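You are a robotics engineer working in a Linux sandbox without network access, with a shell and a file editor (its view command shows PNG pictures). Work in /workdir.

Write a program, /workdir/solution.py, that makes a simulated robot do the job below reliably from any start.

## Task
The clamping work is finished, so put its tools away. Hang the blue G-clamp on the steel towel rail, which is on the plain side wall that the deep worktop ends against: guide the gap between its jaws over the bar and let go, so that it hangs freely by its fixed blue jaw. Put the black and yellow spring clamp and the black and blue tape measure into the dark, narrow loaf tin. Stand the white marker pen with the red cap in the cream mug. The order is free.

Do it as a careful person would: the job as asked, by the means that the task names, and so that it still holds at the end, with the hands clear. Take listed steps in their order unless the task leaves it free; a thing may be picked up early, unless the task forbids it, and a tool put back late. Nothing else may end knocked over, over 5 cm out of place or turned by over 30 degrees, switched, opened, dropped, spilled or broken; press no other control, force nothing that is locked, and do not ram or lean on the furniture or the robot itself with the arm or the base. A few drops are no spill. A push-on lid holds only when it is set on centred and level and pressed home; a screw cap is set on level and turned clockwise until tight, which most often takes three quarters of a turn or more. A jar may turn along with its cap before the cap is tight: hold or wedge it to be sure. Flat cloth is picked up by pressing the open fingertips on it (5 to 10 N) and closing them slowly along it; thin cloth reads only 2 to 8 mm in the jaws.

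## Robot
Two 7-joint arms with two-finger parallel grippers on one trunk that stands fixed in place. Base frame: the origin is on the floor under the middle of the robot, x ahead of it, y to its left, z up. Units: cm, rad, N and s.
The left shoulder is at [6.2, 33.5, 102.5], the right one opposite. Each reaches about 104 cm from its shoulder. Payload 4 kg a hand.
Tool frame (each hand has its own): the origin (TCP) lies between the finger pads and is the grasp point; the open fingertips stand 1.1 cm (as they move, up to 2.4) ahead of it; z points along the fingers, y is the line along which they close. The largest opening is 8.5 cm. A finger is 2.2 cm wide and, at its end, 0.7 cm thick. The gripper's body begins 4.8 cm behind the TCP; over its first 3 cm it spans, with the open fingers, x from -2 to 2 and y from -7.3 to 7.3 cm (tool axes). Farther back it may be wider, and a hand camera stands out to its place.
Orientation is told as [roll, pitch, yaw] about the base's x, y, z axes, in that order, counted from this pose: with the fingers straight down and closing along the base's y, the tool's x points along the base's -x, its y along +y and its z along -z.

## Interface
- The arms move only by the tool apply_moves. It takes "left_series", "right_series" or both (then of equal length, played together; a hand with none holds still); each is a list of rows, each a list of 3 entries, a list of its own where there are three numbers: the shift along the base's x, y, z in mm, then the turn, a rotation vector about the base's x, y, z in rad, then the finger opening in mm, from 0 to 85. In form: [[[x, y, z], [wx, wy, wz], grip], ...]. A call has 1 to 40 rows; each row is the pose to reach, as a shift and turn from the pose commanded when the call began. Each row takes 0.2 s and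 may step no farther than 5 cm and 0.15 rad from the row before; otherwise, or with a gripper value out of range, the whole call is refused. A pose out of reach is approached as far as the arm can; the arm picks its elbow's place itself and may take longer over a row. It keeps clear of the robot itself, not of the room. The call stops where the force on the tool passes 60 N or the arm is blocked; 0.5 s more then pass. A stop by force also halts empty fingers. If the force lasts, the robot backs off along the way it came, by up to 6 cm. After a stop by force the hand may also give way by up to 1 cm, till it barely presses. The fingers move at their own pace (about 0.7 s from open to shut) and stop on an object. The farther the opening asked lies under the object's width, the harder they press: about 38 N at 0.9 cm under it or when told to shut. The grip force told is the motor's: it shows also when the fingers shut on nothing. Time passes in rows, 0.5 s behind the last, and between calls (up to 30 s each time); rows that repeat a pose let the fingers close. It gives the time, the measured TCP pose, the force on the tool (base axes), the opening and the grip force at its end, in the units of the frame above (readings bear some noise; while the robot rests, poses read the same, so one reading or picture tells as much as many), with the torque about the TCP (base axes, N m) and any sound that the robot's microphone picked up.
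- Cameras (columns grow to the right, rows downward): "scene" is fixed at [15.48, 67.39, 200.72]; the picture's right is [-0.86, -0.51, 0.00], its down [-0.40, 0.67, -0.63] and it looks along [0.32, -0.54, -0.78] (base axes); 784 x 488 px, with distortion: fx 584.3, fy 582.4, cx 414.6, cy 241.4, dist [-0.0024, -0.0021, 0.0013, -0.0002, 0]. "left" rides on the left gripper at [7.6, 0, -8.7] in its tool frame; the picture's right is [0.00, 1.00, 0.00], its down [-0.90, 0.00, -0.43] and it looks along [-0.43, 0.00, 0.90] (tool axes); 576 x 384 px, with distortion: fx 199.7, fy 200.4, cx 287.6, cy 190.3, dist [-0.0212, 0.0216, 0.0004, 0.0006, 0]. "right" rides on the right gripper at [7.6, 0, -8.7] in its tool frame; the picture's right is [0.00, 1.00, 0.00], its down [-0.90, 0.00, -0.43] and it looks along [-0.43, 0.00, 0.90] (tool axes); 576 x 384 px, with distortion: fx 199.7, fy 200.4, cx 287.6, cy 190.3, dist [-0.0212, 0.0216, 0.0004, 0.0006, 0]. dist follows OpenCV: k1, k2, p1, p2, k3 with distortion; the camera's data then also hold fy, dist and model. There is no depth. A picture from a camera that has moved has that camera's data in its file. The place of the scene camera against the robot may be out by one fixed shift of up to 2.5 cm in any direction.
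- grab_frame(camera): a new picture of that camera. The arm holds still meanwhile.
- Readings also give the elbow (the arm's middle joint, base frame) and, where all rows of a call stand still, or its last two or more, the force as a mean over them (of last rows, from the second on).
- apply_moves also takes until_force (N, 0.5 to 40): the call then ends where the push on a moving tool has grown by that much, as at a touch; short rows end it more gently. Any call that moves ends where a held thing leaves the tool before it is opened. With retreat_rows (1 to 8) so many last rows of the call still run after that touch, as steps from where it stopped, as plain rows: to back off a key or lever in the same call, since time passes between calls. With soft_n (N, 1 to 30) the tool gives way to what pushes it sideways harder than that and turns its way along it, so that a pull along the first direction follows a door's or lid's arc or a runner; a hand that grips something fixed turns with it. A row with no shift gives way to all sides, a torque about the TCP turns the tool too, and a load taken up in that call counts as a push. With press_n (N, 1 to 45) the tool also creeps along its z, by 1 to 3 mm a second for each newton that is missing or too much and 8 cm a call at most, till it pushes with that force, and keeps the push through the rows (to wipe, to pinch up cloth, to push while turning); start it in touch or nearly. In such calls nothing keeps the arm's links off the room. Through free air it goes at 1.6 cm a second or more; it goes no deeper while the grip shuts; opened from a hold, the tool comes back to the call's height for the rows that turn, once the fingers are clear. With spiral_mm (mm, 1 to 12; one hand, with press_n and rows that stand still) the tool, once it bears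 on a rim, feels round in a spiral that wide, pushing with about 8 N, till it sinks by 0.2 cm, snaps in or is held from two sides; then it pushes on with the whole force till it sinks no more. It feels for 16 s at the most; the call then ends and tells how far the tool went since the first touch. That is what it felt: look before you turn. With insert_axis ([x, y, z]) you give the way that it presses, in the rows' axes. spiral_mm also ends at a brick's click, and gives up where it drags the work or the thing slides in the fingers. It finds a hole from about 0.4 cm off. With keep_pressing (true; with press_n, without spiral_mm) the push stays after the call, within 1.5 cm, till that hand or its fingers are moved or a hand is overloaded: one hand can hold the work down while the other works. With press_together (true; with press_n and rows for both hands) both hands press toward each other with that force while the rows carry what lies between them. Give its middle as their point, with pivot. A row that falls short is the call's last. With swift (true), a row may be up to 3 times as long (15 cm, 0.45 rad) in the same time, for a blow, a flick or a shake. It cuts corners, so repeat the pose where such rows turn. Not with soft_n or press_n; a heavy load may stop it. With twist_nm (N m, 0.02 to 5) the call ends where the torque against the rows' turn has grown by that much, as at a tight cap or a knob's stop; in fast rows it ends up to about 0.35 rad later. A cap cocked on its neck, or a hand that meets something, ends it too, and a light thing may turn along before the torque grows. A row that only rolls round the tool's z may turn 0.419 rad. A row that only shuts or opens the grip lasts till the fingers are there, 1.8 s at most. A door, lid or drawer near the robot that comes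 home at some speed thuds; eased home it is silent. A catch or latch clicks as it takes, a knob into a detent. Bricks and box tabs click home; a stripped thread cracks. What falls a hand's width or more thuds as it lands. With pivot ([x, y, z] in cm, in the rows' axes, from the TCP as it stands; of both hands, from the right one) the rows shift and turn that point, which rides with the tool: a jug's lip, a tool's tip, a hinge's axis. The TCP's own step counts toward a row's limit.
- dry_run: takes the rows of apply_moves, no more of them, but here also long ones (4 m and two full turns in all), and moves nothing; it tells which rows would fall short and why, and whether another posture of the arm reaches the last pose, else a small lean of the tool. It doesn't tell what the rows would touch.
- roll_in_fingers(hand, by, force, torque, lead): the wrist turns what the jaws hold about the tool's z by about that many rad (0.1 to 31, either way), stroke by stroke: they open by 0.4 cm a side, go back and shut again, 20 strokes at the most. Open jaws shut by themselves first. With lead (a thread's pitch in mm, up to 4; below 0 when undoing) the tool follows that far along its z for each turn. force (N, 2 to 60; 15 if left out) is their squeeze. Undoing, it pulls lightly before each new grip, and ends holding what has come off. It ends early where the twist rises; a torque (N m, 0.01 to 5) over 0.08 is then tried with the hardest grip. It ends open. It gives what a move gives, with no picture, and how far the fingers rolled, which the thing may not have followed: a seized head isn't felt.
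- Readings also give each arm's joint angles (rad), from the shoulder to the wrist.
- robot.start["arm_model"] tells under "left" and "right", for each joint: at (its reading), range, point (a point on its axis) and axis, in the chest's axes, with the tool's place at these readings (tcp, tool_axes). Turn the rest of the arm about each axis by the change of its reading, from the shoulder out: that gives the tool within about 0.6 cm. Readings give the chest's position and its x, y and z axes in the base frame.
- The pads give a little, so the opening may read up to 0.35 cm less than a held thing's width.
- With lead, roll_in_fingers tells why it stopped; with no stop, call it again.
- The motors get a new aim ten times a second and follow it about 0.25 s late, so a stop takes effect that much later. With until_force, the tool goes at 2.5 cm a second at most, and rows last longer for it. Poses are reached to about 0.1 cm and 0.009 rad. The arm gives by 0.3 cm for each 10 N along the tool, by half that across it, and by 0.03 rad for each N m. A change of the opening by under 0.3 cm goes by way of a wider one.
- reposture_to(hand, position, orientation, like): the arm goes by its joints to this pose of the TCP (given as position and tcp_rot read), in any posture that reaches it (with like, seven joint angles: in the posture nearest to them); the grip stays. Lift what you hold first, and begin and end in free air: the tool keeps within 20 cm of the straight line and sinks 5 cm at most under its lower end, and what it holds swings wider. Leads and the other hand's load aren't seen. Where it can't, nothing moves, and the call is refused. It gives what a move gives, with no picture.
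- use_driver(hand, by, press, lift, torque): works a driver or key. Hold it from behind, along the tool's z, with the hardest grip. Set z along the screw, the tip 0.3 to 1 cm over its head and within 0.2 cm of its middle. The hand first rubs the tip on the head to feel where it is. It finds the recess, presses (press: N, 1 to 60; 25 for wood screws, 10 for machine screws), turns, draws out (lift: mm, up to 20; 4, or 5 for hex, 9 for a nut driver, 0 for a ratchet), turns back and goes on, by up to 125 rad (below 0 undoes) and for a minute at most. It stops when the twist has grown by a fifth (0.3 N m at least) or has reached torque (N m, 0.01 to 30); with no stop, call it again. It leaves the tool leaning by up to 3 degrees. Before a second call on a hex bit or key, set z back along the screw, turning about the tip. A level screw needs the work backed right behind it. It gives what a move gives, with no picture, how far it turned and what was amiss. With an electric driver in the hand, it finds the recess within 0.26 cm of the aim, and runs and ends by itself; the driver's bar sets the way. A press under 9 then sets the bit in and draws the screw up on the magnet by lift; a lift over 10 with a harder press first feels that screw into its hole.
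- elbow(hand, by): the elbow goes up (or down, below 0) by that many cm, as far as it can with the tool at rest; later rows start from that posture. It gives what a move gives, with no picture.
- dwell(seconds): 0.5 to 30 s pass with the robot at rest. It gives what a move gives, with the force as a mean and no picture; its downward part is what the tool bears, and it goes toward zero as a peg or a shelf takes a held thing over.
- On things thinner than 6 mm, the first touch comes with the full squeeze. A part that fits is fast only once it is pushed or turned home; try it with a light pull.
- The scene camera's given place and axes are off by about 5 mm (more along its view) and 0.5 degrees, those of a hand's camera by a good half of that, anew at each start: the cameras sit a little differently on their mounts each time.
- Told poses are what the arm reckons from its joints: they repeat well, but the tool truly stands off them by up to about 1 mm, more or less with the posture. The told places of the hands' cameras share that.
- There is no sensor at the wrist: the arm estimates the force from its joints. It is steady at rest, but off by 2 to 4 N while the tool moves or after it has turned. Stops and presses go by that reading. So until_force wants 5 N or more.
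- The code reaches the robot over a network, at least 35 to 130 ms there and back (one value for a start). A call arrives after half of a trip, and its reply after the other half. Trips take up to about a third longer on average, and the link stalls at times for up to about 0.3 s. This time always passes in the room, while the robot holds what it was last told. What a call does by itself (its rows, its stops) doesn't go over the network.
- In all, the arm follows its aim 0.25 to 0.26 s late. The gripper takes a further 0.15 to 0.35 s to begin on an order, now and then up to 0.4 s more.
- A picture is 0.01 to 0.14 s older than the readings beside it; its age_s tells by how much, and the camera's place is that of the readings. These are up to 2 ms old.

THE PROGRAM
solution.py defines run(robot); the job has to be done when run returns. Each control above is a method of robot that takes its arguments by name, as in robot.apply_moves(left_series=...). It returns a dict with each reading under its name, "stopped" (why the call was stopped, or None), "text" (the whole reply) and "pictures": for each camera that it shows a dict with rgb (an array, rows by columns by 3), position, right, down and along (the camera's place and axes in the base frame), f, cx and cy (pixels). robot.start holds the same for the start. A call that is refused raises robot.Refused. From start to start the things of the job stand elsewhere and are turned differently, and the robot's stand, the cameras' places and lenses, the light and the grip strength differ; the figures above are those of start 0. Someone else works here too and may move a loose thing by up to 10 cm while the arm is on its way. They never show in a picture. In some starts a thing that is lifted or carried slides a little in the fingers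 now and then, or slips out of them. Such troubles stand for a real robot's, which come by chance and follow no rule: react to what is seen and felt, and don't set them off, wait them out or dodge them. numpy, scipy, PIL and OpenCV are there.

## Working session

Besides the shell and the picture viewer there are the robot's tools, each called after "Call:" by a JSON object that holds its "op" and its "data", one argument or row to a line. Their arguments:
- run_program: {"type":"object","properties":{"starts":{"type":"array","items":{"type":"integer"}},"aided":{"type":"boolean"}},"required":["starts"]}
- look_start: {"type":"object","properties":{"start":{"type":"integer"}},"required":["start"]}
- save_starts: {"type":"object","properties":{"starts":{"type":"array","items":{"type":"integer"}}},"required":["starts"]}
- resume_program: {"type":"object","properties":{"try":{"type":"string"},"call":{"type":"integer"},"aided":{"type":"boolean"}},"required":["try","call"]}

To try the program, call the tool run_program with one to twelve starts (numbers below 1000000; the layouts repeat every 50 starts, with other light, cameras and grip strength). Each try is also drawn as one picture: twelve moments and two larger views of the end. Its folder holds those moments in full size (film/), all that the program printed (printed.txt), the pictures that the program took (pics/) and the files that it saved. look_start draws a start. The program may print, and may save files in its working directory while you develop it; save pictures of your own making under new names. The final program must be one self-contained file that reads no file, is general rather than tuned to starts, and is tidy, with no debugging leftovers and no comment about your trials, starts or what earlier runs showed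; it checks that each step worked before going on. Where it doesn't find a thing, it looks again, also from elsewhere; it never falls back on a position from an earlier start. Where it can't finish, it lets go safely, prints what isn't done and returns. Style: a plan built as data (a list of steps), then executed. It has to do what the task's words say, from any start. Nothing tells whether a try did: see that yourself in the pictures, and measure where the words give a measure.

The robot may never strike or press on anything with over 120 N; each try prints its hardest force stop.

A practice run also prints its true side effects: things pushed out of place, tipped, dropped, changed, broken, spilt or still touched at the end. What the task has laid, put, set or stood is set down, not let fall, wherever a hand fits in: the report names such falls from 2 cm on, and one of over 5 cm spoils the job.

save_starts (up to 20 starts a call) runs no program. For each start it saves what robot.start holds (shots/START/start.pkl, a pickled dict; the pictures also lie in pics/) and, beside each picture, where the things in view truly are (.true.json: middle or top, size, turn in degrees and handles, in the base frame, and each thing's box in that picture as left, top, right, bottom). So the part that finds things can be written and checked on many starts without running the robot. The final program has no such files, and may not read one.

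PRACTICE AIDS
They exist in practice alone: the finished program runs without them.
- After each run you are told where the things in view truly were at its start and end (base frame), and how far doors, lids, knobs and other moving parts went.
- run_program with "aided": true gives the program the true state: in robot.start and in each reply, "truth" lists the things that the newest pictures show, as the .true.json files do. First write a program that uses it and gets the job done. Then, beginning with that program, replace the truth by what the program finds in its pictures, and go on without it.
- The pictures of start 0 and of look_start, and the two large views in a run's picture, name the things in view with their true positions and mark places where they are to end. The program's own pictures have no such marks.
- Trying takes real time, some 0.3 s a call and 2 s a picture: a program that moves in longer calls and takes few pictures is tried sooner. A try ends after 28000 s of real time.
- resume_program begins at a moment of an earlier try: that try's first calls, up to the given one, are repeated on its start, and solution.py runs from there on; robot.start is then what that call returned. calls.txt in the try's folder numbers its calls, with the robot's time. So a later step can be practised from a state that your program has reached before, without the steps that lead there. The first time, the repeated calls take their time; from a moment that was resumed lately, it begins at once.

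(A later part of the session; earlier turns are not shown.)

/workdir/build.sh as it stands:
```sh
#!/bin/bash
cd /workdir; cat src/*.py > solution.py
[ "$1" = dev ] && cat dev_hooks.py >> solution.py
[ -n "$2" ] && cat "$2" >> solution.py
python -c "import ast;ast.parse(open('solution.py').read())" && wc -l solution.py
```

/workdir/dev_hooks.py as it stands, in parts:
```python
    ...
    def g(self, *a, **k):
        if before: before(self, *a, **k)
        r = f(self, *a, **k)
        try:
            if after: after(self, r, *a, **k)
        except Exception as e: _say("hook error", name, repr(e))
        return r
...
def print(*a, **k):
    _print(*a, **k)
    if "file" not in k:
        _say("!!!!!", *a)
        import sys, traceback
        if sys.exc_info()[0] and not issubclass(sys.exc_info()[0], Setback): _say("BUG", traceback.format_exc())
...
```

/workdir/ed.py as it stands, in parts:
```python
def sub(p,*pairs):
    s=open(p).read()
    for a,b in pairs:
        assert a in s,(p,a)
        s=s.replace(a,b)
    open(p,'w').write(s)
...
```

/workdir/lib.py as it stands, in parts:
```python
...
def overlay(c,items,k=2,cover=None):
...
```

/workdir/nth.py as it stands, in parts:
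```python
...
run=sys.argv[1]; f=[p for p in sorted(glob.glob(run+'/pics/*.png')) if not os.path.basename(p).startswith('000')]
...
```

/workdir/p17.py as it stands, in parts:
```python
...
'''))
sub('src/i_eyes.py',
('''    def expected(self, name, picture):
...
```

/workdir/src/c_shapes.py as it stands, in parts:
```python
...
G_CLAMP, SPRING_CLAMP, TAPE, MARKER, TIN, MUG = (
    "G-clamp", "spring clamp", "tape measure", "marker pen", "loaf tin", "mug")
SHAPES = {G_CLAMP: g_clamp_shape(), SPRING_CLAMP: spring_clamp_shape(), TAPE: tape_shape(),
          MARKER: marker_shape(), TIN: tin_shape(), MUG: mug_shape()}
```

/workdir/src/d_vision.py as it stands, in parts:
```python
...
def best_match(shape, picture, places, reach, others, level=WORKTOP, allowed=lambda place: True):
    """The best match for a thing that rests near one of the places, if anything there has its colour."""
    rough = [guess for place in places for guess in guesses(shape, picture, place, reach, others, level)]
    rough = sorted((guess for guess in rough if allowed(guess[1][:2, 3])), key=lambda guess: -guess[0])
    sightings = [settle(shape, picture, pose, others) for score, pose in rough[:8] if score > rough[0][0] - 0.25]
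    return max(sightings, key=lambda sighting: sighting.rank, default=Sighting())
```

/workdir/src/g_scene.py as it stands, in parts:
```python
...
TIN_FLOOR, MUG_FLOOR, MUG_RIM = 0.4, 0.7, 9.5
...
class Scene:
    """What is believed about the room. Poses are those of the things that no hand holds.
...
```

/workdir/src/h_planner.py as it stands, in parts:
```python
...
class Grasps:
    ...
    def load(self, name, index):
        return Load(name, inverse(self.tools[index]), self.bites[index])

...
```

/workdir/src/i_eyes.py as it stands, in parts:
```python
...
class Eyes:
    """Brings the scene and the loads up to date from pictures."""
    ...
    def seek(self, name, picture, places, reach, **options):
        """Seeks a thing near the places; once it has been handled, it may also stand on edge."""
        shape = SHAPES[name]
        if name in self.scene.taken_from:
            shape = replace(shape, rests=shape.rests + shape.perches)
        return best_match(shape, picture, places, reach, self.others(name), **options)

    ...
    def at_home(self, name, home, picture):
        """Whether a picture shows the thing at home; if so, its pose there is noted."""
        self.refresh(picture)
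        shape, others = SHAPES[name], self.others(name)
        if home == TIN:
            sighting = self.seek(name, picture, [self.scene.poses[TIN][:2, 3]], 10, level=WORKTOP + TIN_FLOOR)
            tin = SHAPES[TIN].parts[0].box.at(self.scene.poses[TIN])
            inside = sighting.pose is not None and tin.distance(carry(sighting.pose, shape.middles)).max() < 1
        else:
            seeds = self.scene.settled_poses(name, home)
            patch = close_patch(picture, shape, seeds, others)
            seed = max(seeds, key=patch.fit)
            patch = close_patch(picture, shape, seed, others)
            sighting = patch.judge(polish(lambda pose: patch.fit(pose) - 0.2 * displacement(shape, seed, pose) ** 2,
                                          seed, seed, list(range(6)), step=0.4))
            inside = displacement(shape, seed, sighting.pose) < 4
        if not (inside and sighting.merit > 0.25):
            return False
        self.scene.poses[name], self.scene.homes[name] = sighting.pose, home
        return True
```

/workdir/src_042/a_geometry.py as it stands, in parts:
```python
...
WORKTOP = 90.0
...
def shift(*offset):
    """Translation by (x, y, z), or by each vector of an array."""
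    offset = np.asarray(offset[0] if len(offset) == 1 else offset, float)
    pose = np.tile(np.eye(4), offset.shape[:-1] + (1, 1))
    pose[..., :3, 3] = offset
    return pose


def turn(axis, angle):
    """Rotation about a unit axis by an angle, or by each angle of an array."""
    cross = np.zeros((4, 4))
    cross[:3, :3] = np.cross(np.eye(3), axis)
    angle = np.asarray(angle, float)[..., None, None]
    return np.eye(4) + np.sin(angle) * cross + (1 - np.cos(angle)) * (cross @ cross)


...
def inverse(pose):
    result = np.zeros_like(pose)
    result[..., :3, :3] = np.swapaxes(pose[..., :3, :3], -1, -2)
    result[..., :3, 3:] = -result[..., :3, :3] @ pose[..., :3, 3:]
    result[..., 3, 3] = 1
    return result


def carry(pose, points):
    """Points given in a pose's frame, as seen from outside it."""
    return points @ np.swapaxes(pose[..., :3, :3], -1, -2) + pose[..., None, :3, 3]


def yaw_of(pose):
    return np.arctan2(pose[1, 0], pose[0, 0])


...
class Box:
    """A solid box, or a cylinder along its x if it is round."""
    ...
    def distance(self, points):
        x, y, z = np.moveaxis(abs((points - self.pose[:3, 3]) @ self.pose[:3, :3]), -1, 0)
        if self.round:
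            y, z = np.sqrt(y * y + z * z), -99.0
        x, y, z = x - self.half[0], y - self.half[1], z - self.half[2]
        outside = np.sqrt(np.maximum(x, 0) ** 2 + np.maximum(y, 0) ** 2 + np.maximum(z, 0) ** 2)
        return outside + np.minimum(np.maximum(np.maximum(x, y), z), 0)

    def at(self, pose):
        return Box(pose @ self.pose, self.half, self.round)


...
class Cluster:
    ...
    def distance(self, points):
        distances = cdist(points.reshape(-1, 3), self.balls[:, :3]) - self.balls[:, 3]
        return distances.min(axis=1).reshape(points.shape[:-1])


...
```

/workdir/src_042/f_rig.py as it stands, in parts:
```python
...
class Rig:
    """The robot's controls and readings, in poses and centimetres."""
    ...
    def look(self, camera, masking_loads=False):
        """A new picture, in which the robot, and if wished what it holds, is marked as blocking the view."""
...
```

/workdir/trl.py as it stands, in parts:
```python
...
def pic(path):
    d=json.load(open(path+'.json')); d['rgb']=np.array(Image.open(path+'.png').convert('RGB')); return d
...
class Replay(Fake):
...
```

View /workdir/view/a.png

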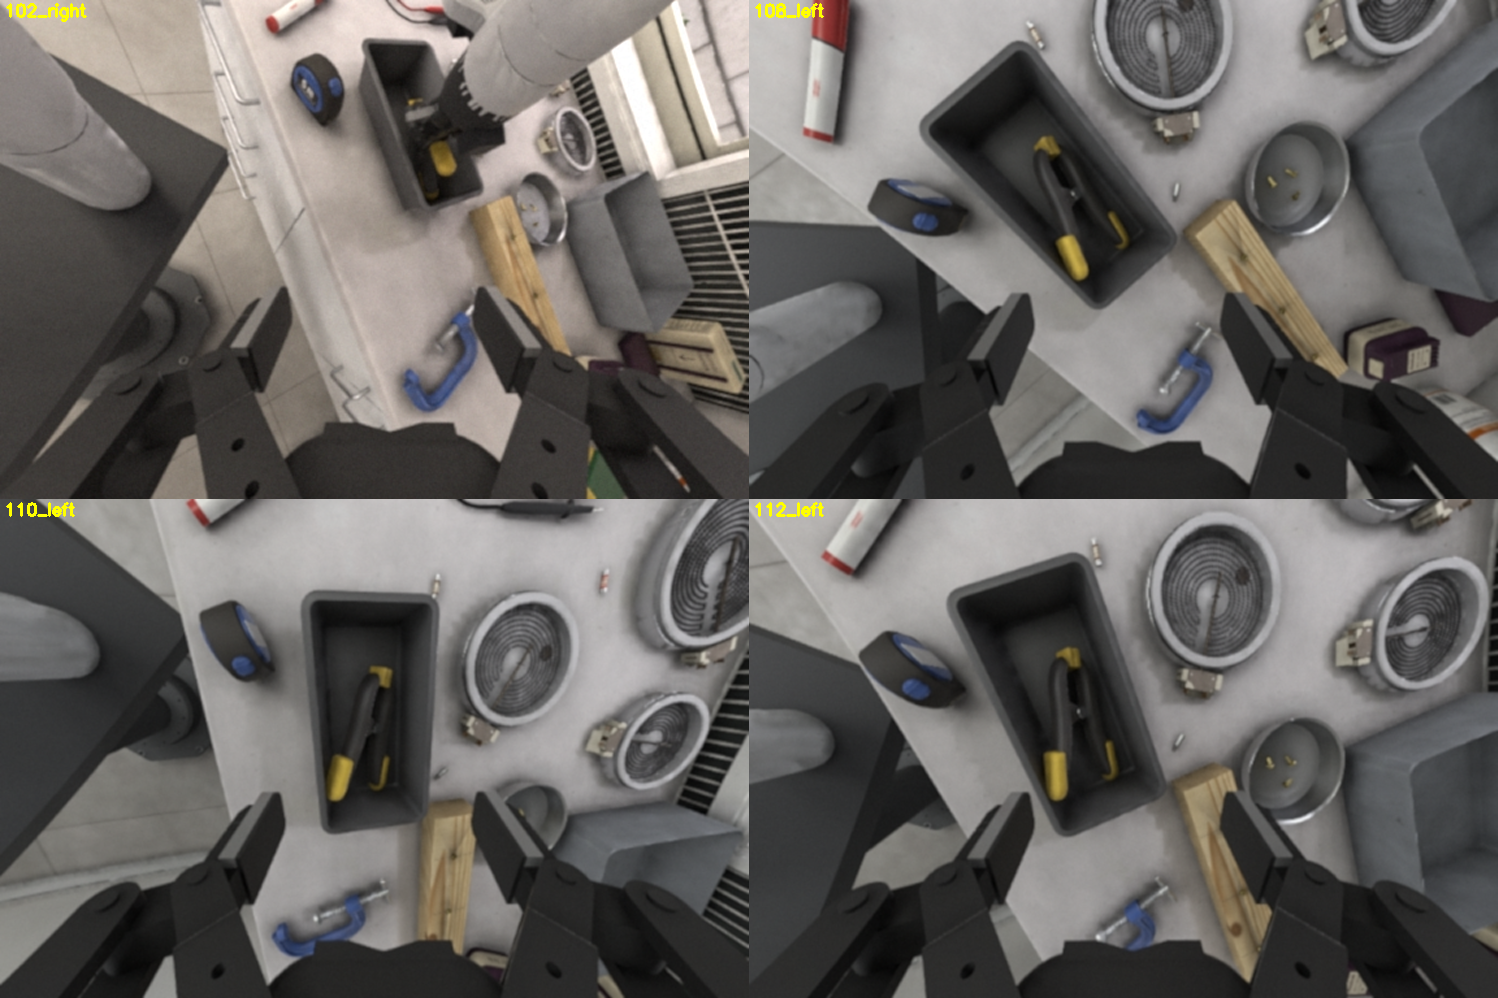

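```bash
cd /workdir && cat > p19.py <<'EOF'
from ed import *
sub('src/i_eyes.py',
('''            sighting = self.seek(name, picture, [self.scene.poses[TIN][:2, 3]], 10, level=WORKTOP + TIN_FLOOR)
            tin = SHAPES[TIN].parts[0].box.at(self.scene.poses[TIN])
            inside = sighting.pose is not None and tin.distance(carry(sighting.pose, shape.middles)).max() < 1
''','''            tin, leaning = self.scene.poses[TIN], [shift(0.9 * pose[:3, 3]) @ turn(X, roll) @ turn(Y, 0) @ pose @ shift(-inverse(pose)[:3,:3] @ pose[:3, 3])
                                                   for pose in shape.perches for roll in (-0.7, 0.7)]
            shape = replace(shape, rests=shape.rests + shape.perches + leaning)
            sighting = best_match(shape, picture, [tin[:2, 3]], 10, others, WORKTOP + TIN_FLOOR)
            inside = sighting.pose is not None and abs(carry(inverse(tin) @ sighting.pose, shape.middles)[:, :2] / [13.3, 7.4]).max() < 1
'''))
EOF
cp src/i_eyes.py /tmp/i_eyes.bak; python p19.py
cat > tah.py <<'EOF'
from tin409 import *
from trl import pic, Replay
import subprocess, re, glob
def go(run,idx,name,show=None,off=0):
    recs=pickle.load(open(run+'/recs.pkl','rb')); st=pickle.load(open(run+'/start.pkl','rb'))
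    if 'arm_model' not in st: st=pickle.load(open('runs/042_start407/start.pkl','rb'))
    for i in idx:
        f=subprocess.run(['python','nth.py',run,str(i+off)],capture_output=True,text=True).stdout.split()[0][:-4]
        S=recs[i]['before']; rb=Replay(st); rig=Rig(rb); rig.readings.update(S['readings']); sc=Scene(); sc.poses=dict(S['poses']); sc.homes=dict(S['homes']); sc.rail=S['rail']
        sc.taken_from[name]=np.eye(4); eyes=Eyes(rig,sc); rb.next=pic(f); p=rig.look(f.split('_')[-1])
        got=[]; g=eyes.at_home.__func__.__globals__; bm=g['best_match']
        def spy(*a,**k): r=bm(*a,**k); got.append(r); return r
        g['best_match']=spy; t=time.time(); ok=eyes.at_home(name,TIN,p); g['best_match']=bm; s=got[-1]
        L=inverse(sc.poses[TIN])@s.pose if s.pose is not None else np.eye(4)
        print(os.path.basename(run),i,name[:4],ok,L[:3,3],'up',L[2,:3],'yaw%4d'%np.degrees(yaw_of(L)),'m%.2f v%.2f o%.2f'%(s.match,s.visible,s.outline),'%.1fs'%(time.time()-t),flush=True)
        if show is not None: show.append(overlay(rb.next,[(name,s.pose,(0,255,0))],k=2))
if __name__=='__main__':
    ims=[]; go('runs/043_start407',[11,12,13,14,23,0],SPRING_CLAMP,ims,off=1)
    cv2.imwrite('view/a.png',cv2.resize(np.vstack([np.hstack(ims[:3]),np.hstack(ims[3:])]),None,fx=0.5,fy=0.5,interpolation=cv2.INTER_AREA))
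EOF
cat nth.py; ls runs/043_start407/pics | grep png | head -8; python tah.py
```

```text
import sys,glob,os
run=sys.argv[1]; f=[p for p in sorted(glob.glob(run+'/pics/*.png')) if not os.path.basename(p).startswith('000')]
print(*[f[int(i)] for i in sys.argv[2:]])
066_left.png
069_left.png
071_left.png
072_scene.png
074_left.png
077_left.png
080_left.png
086_left.png
043_start407 11 spri True [-1.11  1.82  3.7 ] up [-0.15  0.99  0.  ] yaw -26 m0.88 v0.62 o0.31 1.3s
043_start407 12 spri True [-1.47  0.34  3.37] up [-0.11  0.76  0.64] yaw -17 m0.80 v0.62 o0.21 0.9s
043_start407 13 spri True [-1.06  1.58  3.7 ] up [-0.15  0.99  0.  ] yaw -28 m0.88 v0.62 o0.30 1.8s
043_start407 14 spri True [-1.49  0.36  3.37] up [-0.11  0.76  0.64] yaw -16 m0.80 v0.62 o0.22 0.9s
043_start407 23 spri True [-2.14  0.58  1.65] up [0. 0. 1.] yaw   1 m0.96 v0.62 o0.27 1.4s
043_start407 0 spri False [-5.46  8.06  1.65] up [0. 0. 1.] yaw  57 m0.50 v0.22 o0.01 1.0s
```

View /workdir/view/a.png

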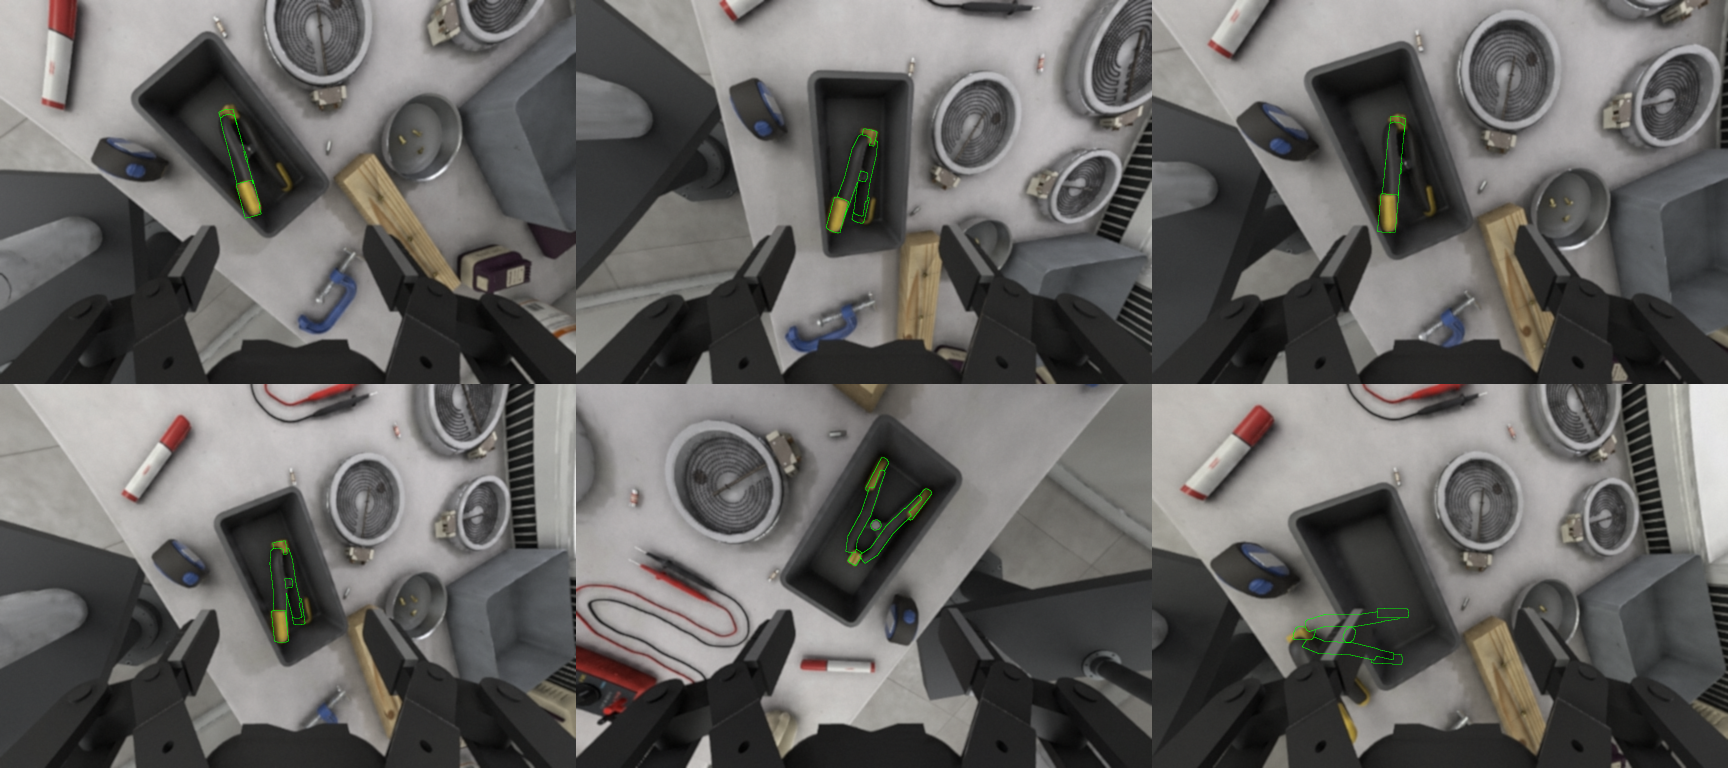

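```bash
cd /workdir && cp /tmp/i_eyes.bak src/i_eyes.py && cat > p19.py <<'EOF'
from ed import *
sub('src/i_eyes.py',
('''            tin = SHAPES[TIN].parts[0].box.at(self.scene.poses[TIN])
            inside = sighting.pose is not None and tin.distance(carry(sighting.pose, shape.middles)).max() < 1
''','''            column = Box(self.scene.poses[TIN], SHAPES[TIN].parts[0].box.half * [1, 1, 4])
            inside = sighting.pose is not None and column.distance(carry(sighting.pose, shape.middles)).max() < 0.6
'''))
EOF
python p19.py; grep -n "class Box" -A22 src/a_geometry.py; cat > tah2.py <<'EOF'
from tah import *
go('runs/043_start407',[11,12,13,14,23,0,1],SPRING_CLAMP,off=1); go('runs/043_start407',[31],TAPE,off=1)
for run in sorted(glob.glob('runs/04[12]_*')):
    for m in re.finditer(r'at_home #(\d+)\w (spring clamp|tape measure) (True|False)',open(run+'/trace.txt').read()):
        print(m.group(3),end=' '); go(run,[int(m.group(1))],m.group(2))
EOF
timeout 400 python tah2.py
```

```text
155:class Box:
156-    """A solid box, or a cylinder along its x if it is round."""
157-    pose: np.ndarray
158-    half: tuple
159-    round: bool = False
160-
161-    def distance(self, points):
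162-        x, y, z = np.moveaxis(abs((points - self.pose[:3, 3]) @ self.pose[:3, :3]), -1, 0)
163-        if self.round:
164-            y, z = np.sqrt(y * y + z * z), -99.0
165-        x, y, z = x - self.half[0], y - self.half[1], z - self.half[2]
166-        outside = np.sqrt(np.maximum(x, 0) ** 2 + np.maximum(y, 0) ** 2 + np.maximum(z, 0) ** 2)
167-        return outside + np.minimum(np.maximum(np.maximum(x, y), z), 0)
168-
169-    def at(self, pose):
170-        return Box(pose @ self.pose, self.half, self.round)
171-
172-
173-@dataclass
174-class Cluster:
175-    """A solid made of balls (x, y, z, radius)."""
176-    balls: np.ndarray
177-
043_start407 11 spri True [-1.11  1.82  3.7 ] up [-0.15  0.99  0.  ] yaw -26 m0.88 v0.62 o0.31 1.5s
043_start407 12 spri True [-0.87  1.84  3.7 ] up [-0.15  0.99  0.  ] yaw -29 m0.76 v0.62 o0.20 1.2s
043_start407 13 spri True [-1.06  1.58  3.7 ] up [-0.15  0.99  0.  ] yaw -28 m0.88 v0.62 o0.30 1.6s
043_start407 14 spri True [-0.87  1.86  3.7 ] up [-0.15  0.99  0.  ] yaw -28 m0.75 v0.62 o0.19 1.1s
043_start407 23 spri True [-2.14  0.58  1.65] up [0. 0. 1.] yaw   1 m0.96 v0.62 o0.27 1.9s
043_start407 0 spri False [-5.46  8.06  1.65] up [0. 0. 1.] yaw  57 m0.50 v0.22 o0.01 1.2s
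043_start407 1 spri False [-5.46  7.35  1.65] up [0. 0. 1.] yaw  55 m0.56 v0.39 o-0.02 1.2s
043_start407 31 tape True [ 7.28 -1.31  3.7 ] up [0. 0. 1.] yaw -94 m0.89 v0.61 o0.29 1.1s
True 041_start144 20 spri True [-3.97 -1.09  1.65] up [0. 0. 1.] yaw -14 m0.87 v0.62 o0.22 1.3s
True 041_start144 28 tape True [ 5.86 -0.83  3.7 ] up [0. 0. 1.] yaw -82 m0.77 v0.61 o0.20 0.5s
True 041_start350 15 spri True [ 3.49 -2.52  3.7 ] up [-0.15  0.99  0.  ] yaw  19 m0.78 v0.62 o0.23 1.9s
True 041_start350 24 tape True [-7.72 -0.42  3.7 ] up [0. 0. 1.] yaw  88 m0.89 v0.62 o0.29 1.3s
True 041_start352 18 spri True [ 2.09 -2.29  1.65] up [0. 0. 1.] yaw  -2 m0.87 v0.62 o0.26 1.0s
True 041_start352 26 tape True [-6.37 -1.17  3.7 ] up [0. 0. 1.] yaw -86 m0.59 v0.58 o0.12 0.9s
True 041_start40 22 spri True [-2.31 -0.62  1.65] up [0. 0. 1.] yaw-175 m0.94 v0.62 o0.27 1.3s
True 041_start40 30 tape True [8.84 0.72 3.7 ] up [0. 0. 1.] yaw  91 m0.84 v0.62 o0.29 0.8s
False 041_start44 19 spri True [3.28 0.5  3.7 ] up [-0.15  0.99  0.  ] yaw-161 m0.81 v0.62 o0.21 1.1s
True 041_start44 20 spri True [3.08 0.42 3.7 ] up [-0.15  0.99  0.  ] yaw-162 m0.91 v0.62 o0.32 1.0s
True 041_start44 29 tape True [-7.3   0.78  3.7 ] up [0. 0. 1.] yaw-110 m0.76 v0.62 o0.19 0.5s
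True 041_start94 21 spri True [ 0.36 -1.63  1.65] up [0. 0. 1.] yaw -10 m0.95 v0.62 o0.29 1.0s
True 041_start94 29 tape True [7.38 0.99 3.7 ] up [0. 0. 1.] yaw -21 m0.70 v0.61 o0.16 0.6s
True 042_start401 19 spri True [-2.75 -0.09  1.65] up [0. 0. 1.] yaw 179 m0.95 v0.62 o0.27 1.0s
True 042_start401 27 tape True [6.64 0.51 3.7 ] up [0. 0. 1.] yaw -88 m0.89 v0.62 o0.29 1.0s
True 042_start403 16 spri True [ 2.62 -0.75  1.65] up [0. 0. 1.] yaw  -5 m0.97 v0.62 o0.28 0.7s
True 042_start403 25 tape True [-8.77  0.41  3.7 ] up [0. 0. 1.] yaw -92 m0.94 v0.62 o0.35 0.6s
True 042_start404 19 spri True [-2.35 -0.82  1.65] up [0. 0. 1.] yaw-175 m0.95 v0.62 o0.27 1.0s
False 042_start404 22 tape False [6.84 9.28 3.7 ] up [0. 0. 1.] yaw-125 m0.86 v0.54 o0.28 0.9s
False 042_start404 23 tape False [6.49 9.63 3.7 ] up [0. 0. 1.] yaw-108 m0.84 v0.97 o0.81 0.7s
True 042_start404 33 tape True [8.01 0.07 3.7 ] up [0. 0. 1.] yaw -90 m0.87 v0.62 o0.28 1.2s
True 042_start405 18 spri True [ 2.67 -0.68  1.65] up [0. 0. 1.] yaw-173 m0.96 v0.62 o0.27 1.3s
True 042_start405 26 tape True [-7.76  0.95  3.7 ] up [0. 0. 1.] yaw  88 m0.90 v0.62 o0.30 1.0s
True 042_start406 17 spri True [3.18 0.35 1.65] up [0. 0. 1.] yaw   4 m0.95 v0.62 o0.29 1.5s
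True 042_start406 26 tape True [-8.77 -0.51  3.7 ] up [0. 0. 1.] yaw -90 m0.93 v0.62 o0.33 1.4s
False 042_start407 11 spri False [-1.83  7.55  1.65] up [0. 0. 1.] yaw  90 m0.41 v0.37 o-0.09 1.6s
False 042_start407 12 spri False [-7.35  9.31  1.65] up [0. 0. 1.] yaw 175 m0.30 v0.67 o0.08 1.4s
True 042_start407 34 tape True [ 6.25 -0.14  3.7 ] up [0. 0. 1.] yaw 179 m0.78 v0.62 o0.22 0.7s
False 042_start407 58 spri False [-4.68  7.37  1.65] up [0. 0. 1.] yaw  57 m0.56 v0.33 o0.01 0.7s
False 042_start407 59 spri False [-4.86  7.19  1.65] up [0. 0. 1.] yaw  58 m0.54 v0.39 o-0.03 0.5s
True 042_start408 20 spri True [-2.43 -0.75  1.65] up [0. 0. 1.] yaw  -4 m0.92 v0.62 o0.26 1.0s
True 042_start408 28 tape True [8.07 0.25 3.7 ] up [0. 0. 1.] yaw -89 m0.85 v0.62 o0.28 1.1s
False 042_start409 10 spri False [-7.45  8.28  1.65] up [0. 0. 1.] yaw   8 m0.59 v0.57 o0.15 1.1s
False 042_start409 11 spri False [-7.48  7.17  1.65] up [0. 0. 1.] yaw 166 m0.34 v0.81 o0.04 1.4s
True 042_start409 21 spri True [ 3.11 -0.58  1.65] up [0. 0. 1.] yaw  -3 m0.94 v0.62 o0.27 1.1s
True 042_start409 30 tape True [-8.29 -0.15  3.7 ] up [0. 0. 1.] yaw  91 m0.88 v0.62 o0.31 1.0s
True 042_start410 16 spri True [-1.97 -1.32  1.65] up [0. 0. 1.] yaw-170 m0.95 v0.62 o0.27 1.4s
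True 042_start410 24 tape True [8.66 0.41 3.7 ] up [0. 0. 1.] yaw -91 m0.87 v0.62 o0.29 1.0s
True 042_start411 21 spri True [-2.87  0.3   1.65] up [0. 0. 1.] yaw 179 m0.94 v0.62 o0.27 1.1s
True 042_start411 29 tape True [7.78 0.81 3.7 ] up [0. 0. 1.] yaw  93 m0.84 v0.62 o0.30 0.8s
True 042_start412 17 spri True [-2.76 -0.55  1.65] up [0. 0. 1.] yaw  -2 m0.94 v0.62 o0.26 1.6s
True 042_start412 25 tape True [8.41 2.24 3.7 ] up [0. 0. 1.] yaw 147 m0.70 v0.62 o0.14 1.1s
True 042_start413 15 spri True [-2.99  0.36  1.65] up [0. 0. 1.] yaw 179 m0.95 v0.62 o0.26 0.9s
True 042_start413 23 tape True [6.89 0.18 3.7 ] up [0. 0. 1.] yaw -89 m0.89 v0.62 o0.30 1.0s
```

```bash
cd /workdir && ./build.sh && python lint.py | grep -v "unused local"; awk 'length>120' solution.py | wc -l; cat > tah3.py <<'EOF'
from tah import *
ims=[]; go('runs/041_start350',[15],SPRING_CLAMP,ims); go('runs/041_start44',[20],SPRING_CLAMP,ims)
cv2.imwrite('view/a.png',cv2.resize(np.hstack(ims),None,fx=0.7,fy=0.7,interpolation=cv2.INTER_AREA))
EOF
python tah3.py; (timeout 200 env ONLY=sp python tp1.py 1 5 9 14 20 > /tmp/a.txt 2>&1 &  timeout 200 env ONLY=ma python tp1.py 9 37 2 12 22 > /tmp/b.txt 2>&1; wait); cat /tmp/a.txt /tmp/b.txt
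```

```text
2609 solution.py
[]
0
041_start350 15 spri True [ 3.49 -2.52  3.7 ] up [-0.15  0.99  0.  ] yaw  19 m0.78 v0.62 o0.23 1.9s
041_start44 20 spri True [3.08 0.42 3.7 ] up [-0.15  0.99  0.  ] yaw-162 m0.91 v0.62 o0.32 1.6s
1 | sp:L(-2.1,-3 y) l12 r0 c4.8 b1.20 put l24 c4.4 z3.1 x2.4 yaw174 v1 29s | 
5 | sp:L(-2.1,3 y) l12 r0 c5.2 b1.20 put l32 c5.0 z4.2 x2.4 yaw0 v1 18s | 
9 | sp:L(-2.1,-3 y) l12 r0 c5.1 b1.20 put l24 c4.7 z3.1 x-3.2 yaw174 v1 20s | 
14 | sp:L(-2.1,-3 y) l12 r0 c4.6 b1.20 put l24 c4.3 z3.1 x-3.2 yaw174 v1 18s | 
20 | sp:L(-2.1,-3 y) l24 r0 c5.1 b1.10 put l33 c4.7 z3.2 x-2.4 yaw172 v1 20s | 
9 | ma:L(4.6,-0 y) l12 r11 c2.9 b0.37 put l80 c1.4 v1 3s | 
37 | ma:L(4.8,0 y) l24 r0 c1.3 b0.75 put l66 c1.2 v3 4s | 
2 | ma:L(4.6,-0 y) l12 r11 c2.6 b0.37 put l80 c1.0 v1 1s | 
12 | ma:L(4.5,-0 y) l17 r11 c3.8 b0.26 put l82 c2.0 v1 1s | 
22 | ma:L(4.6,-0 y) l12 r0 c2.2 b0.85 put l82 c1.9 v1 2s | 
```

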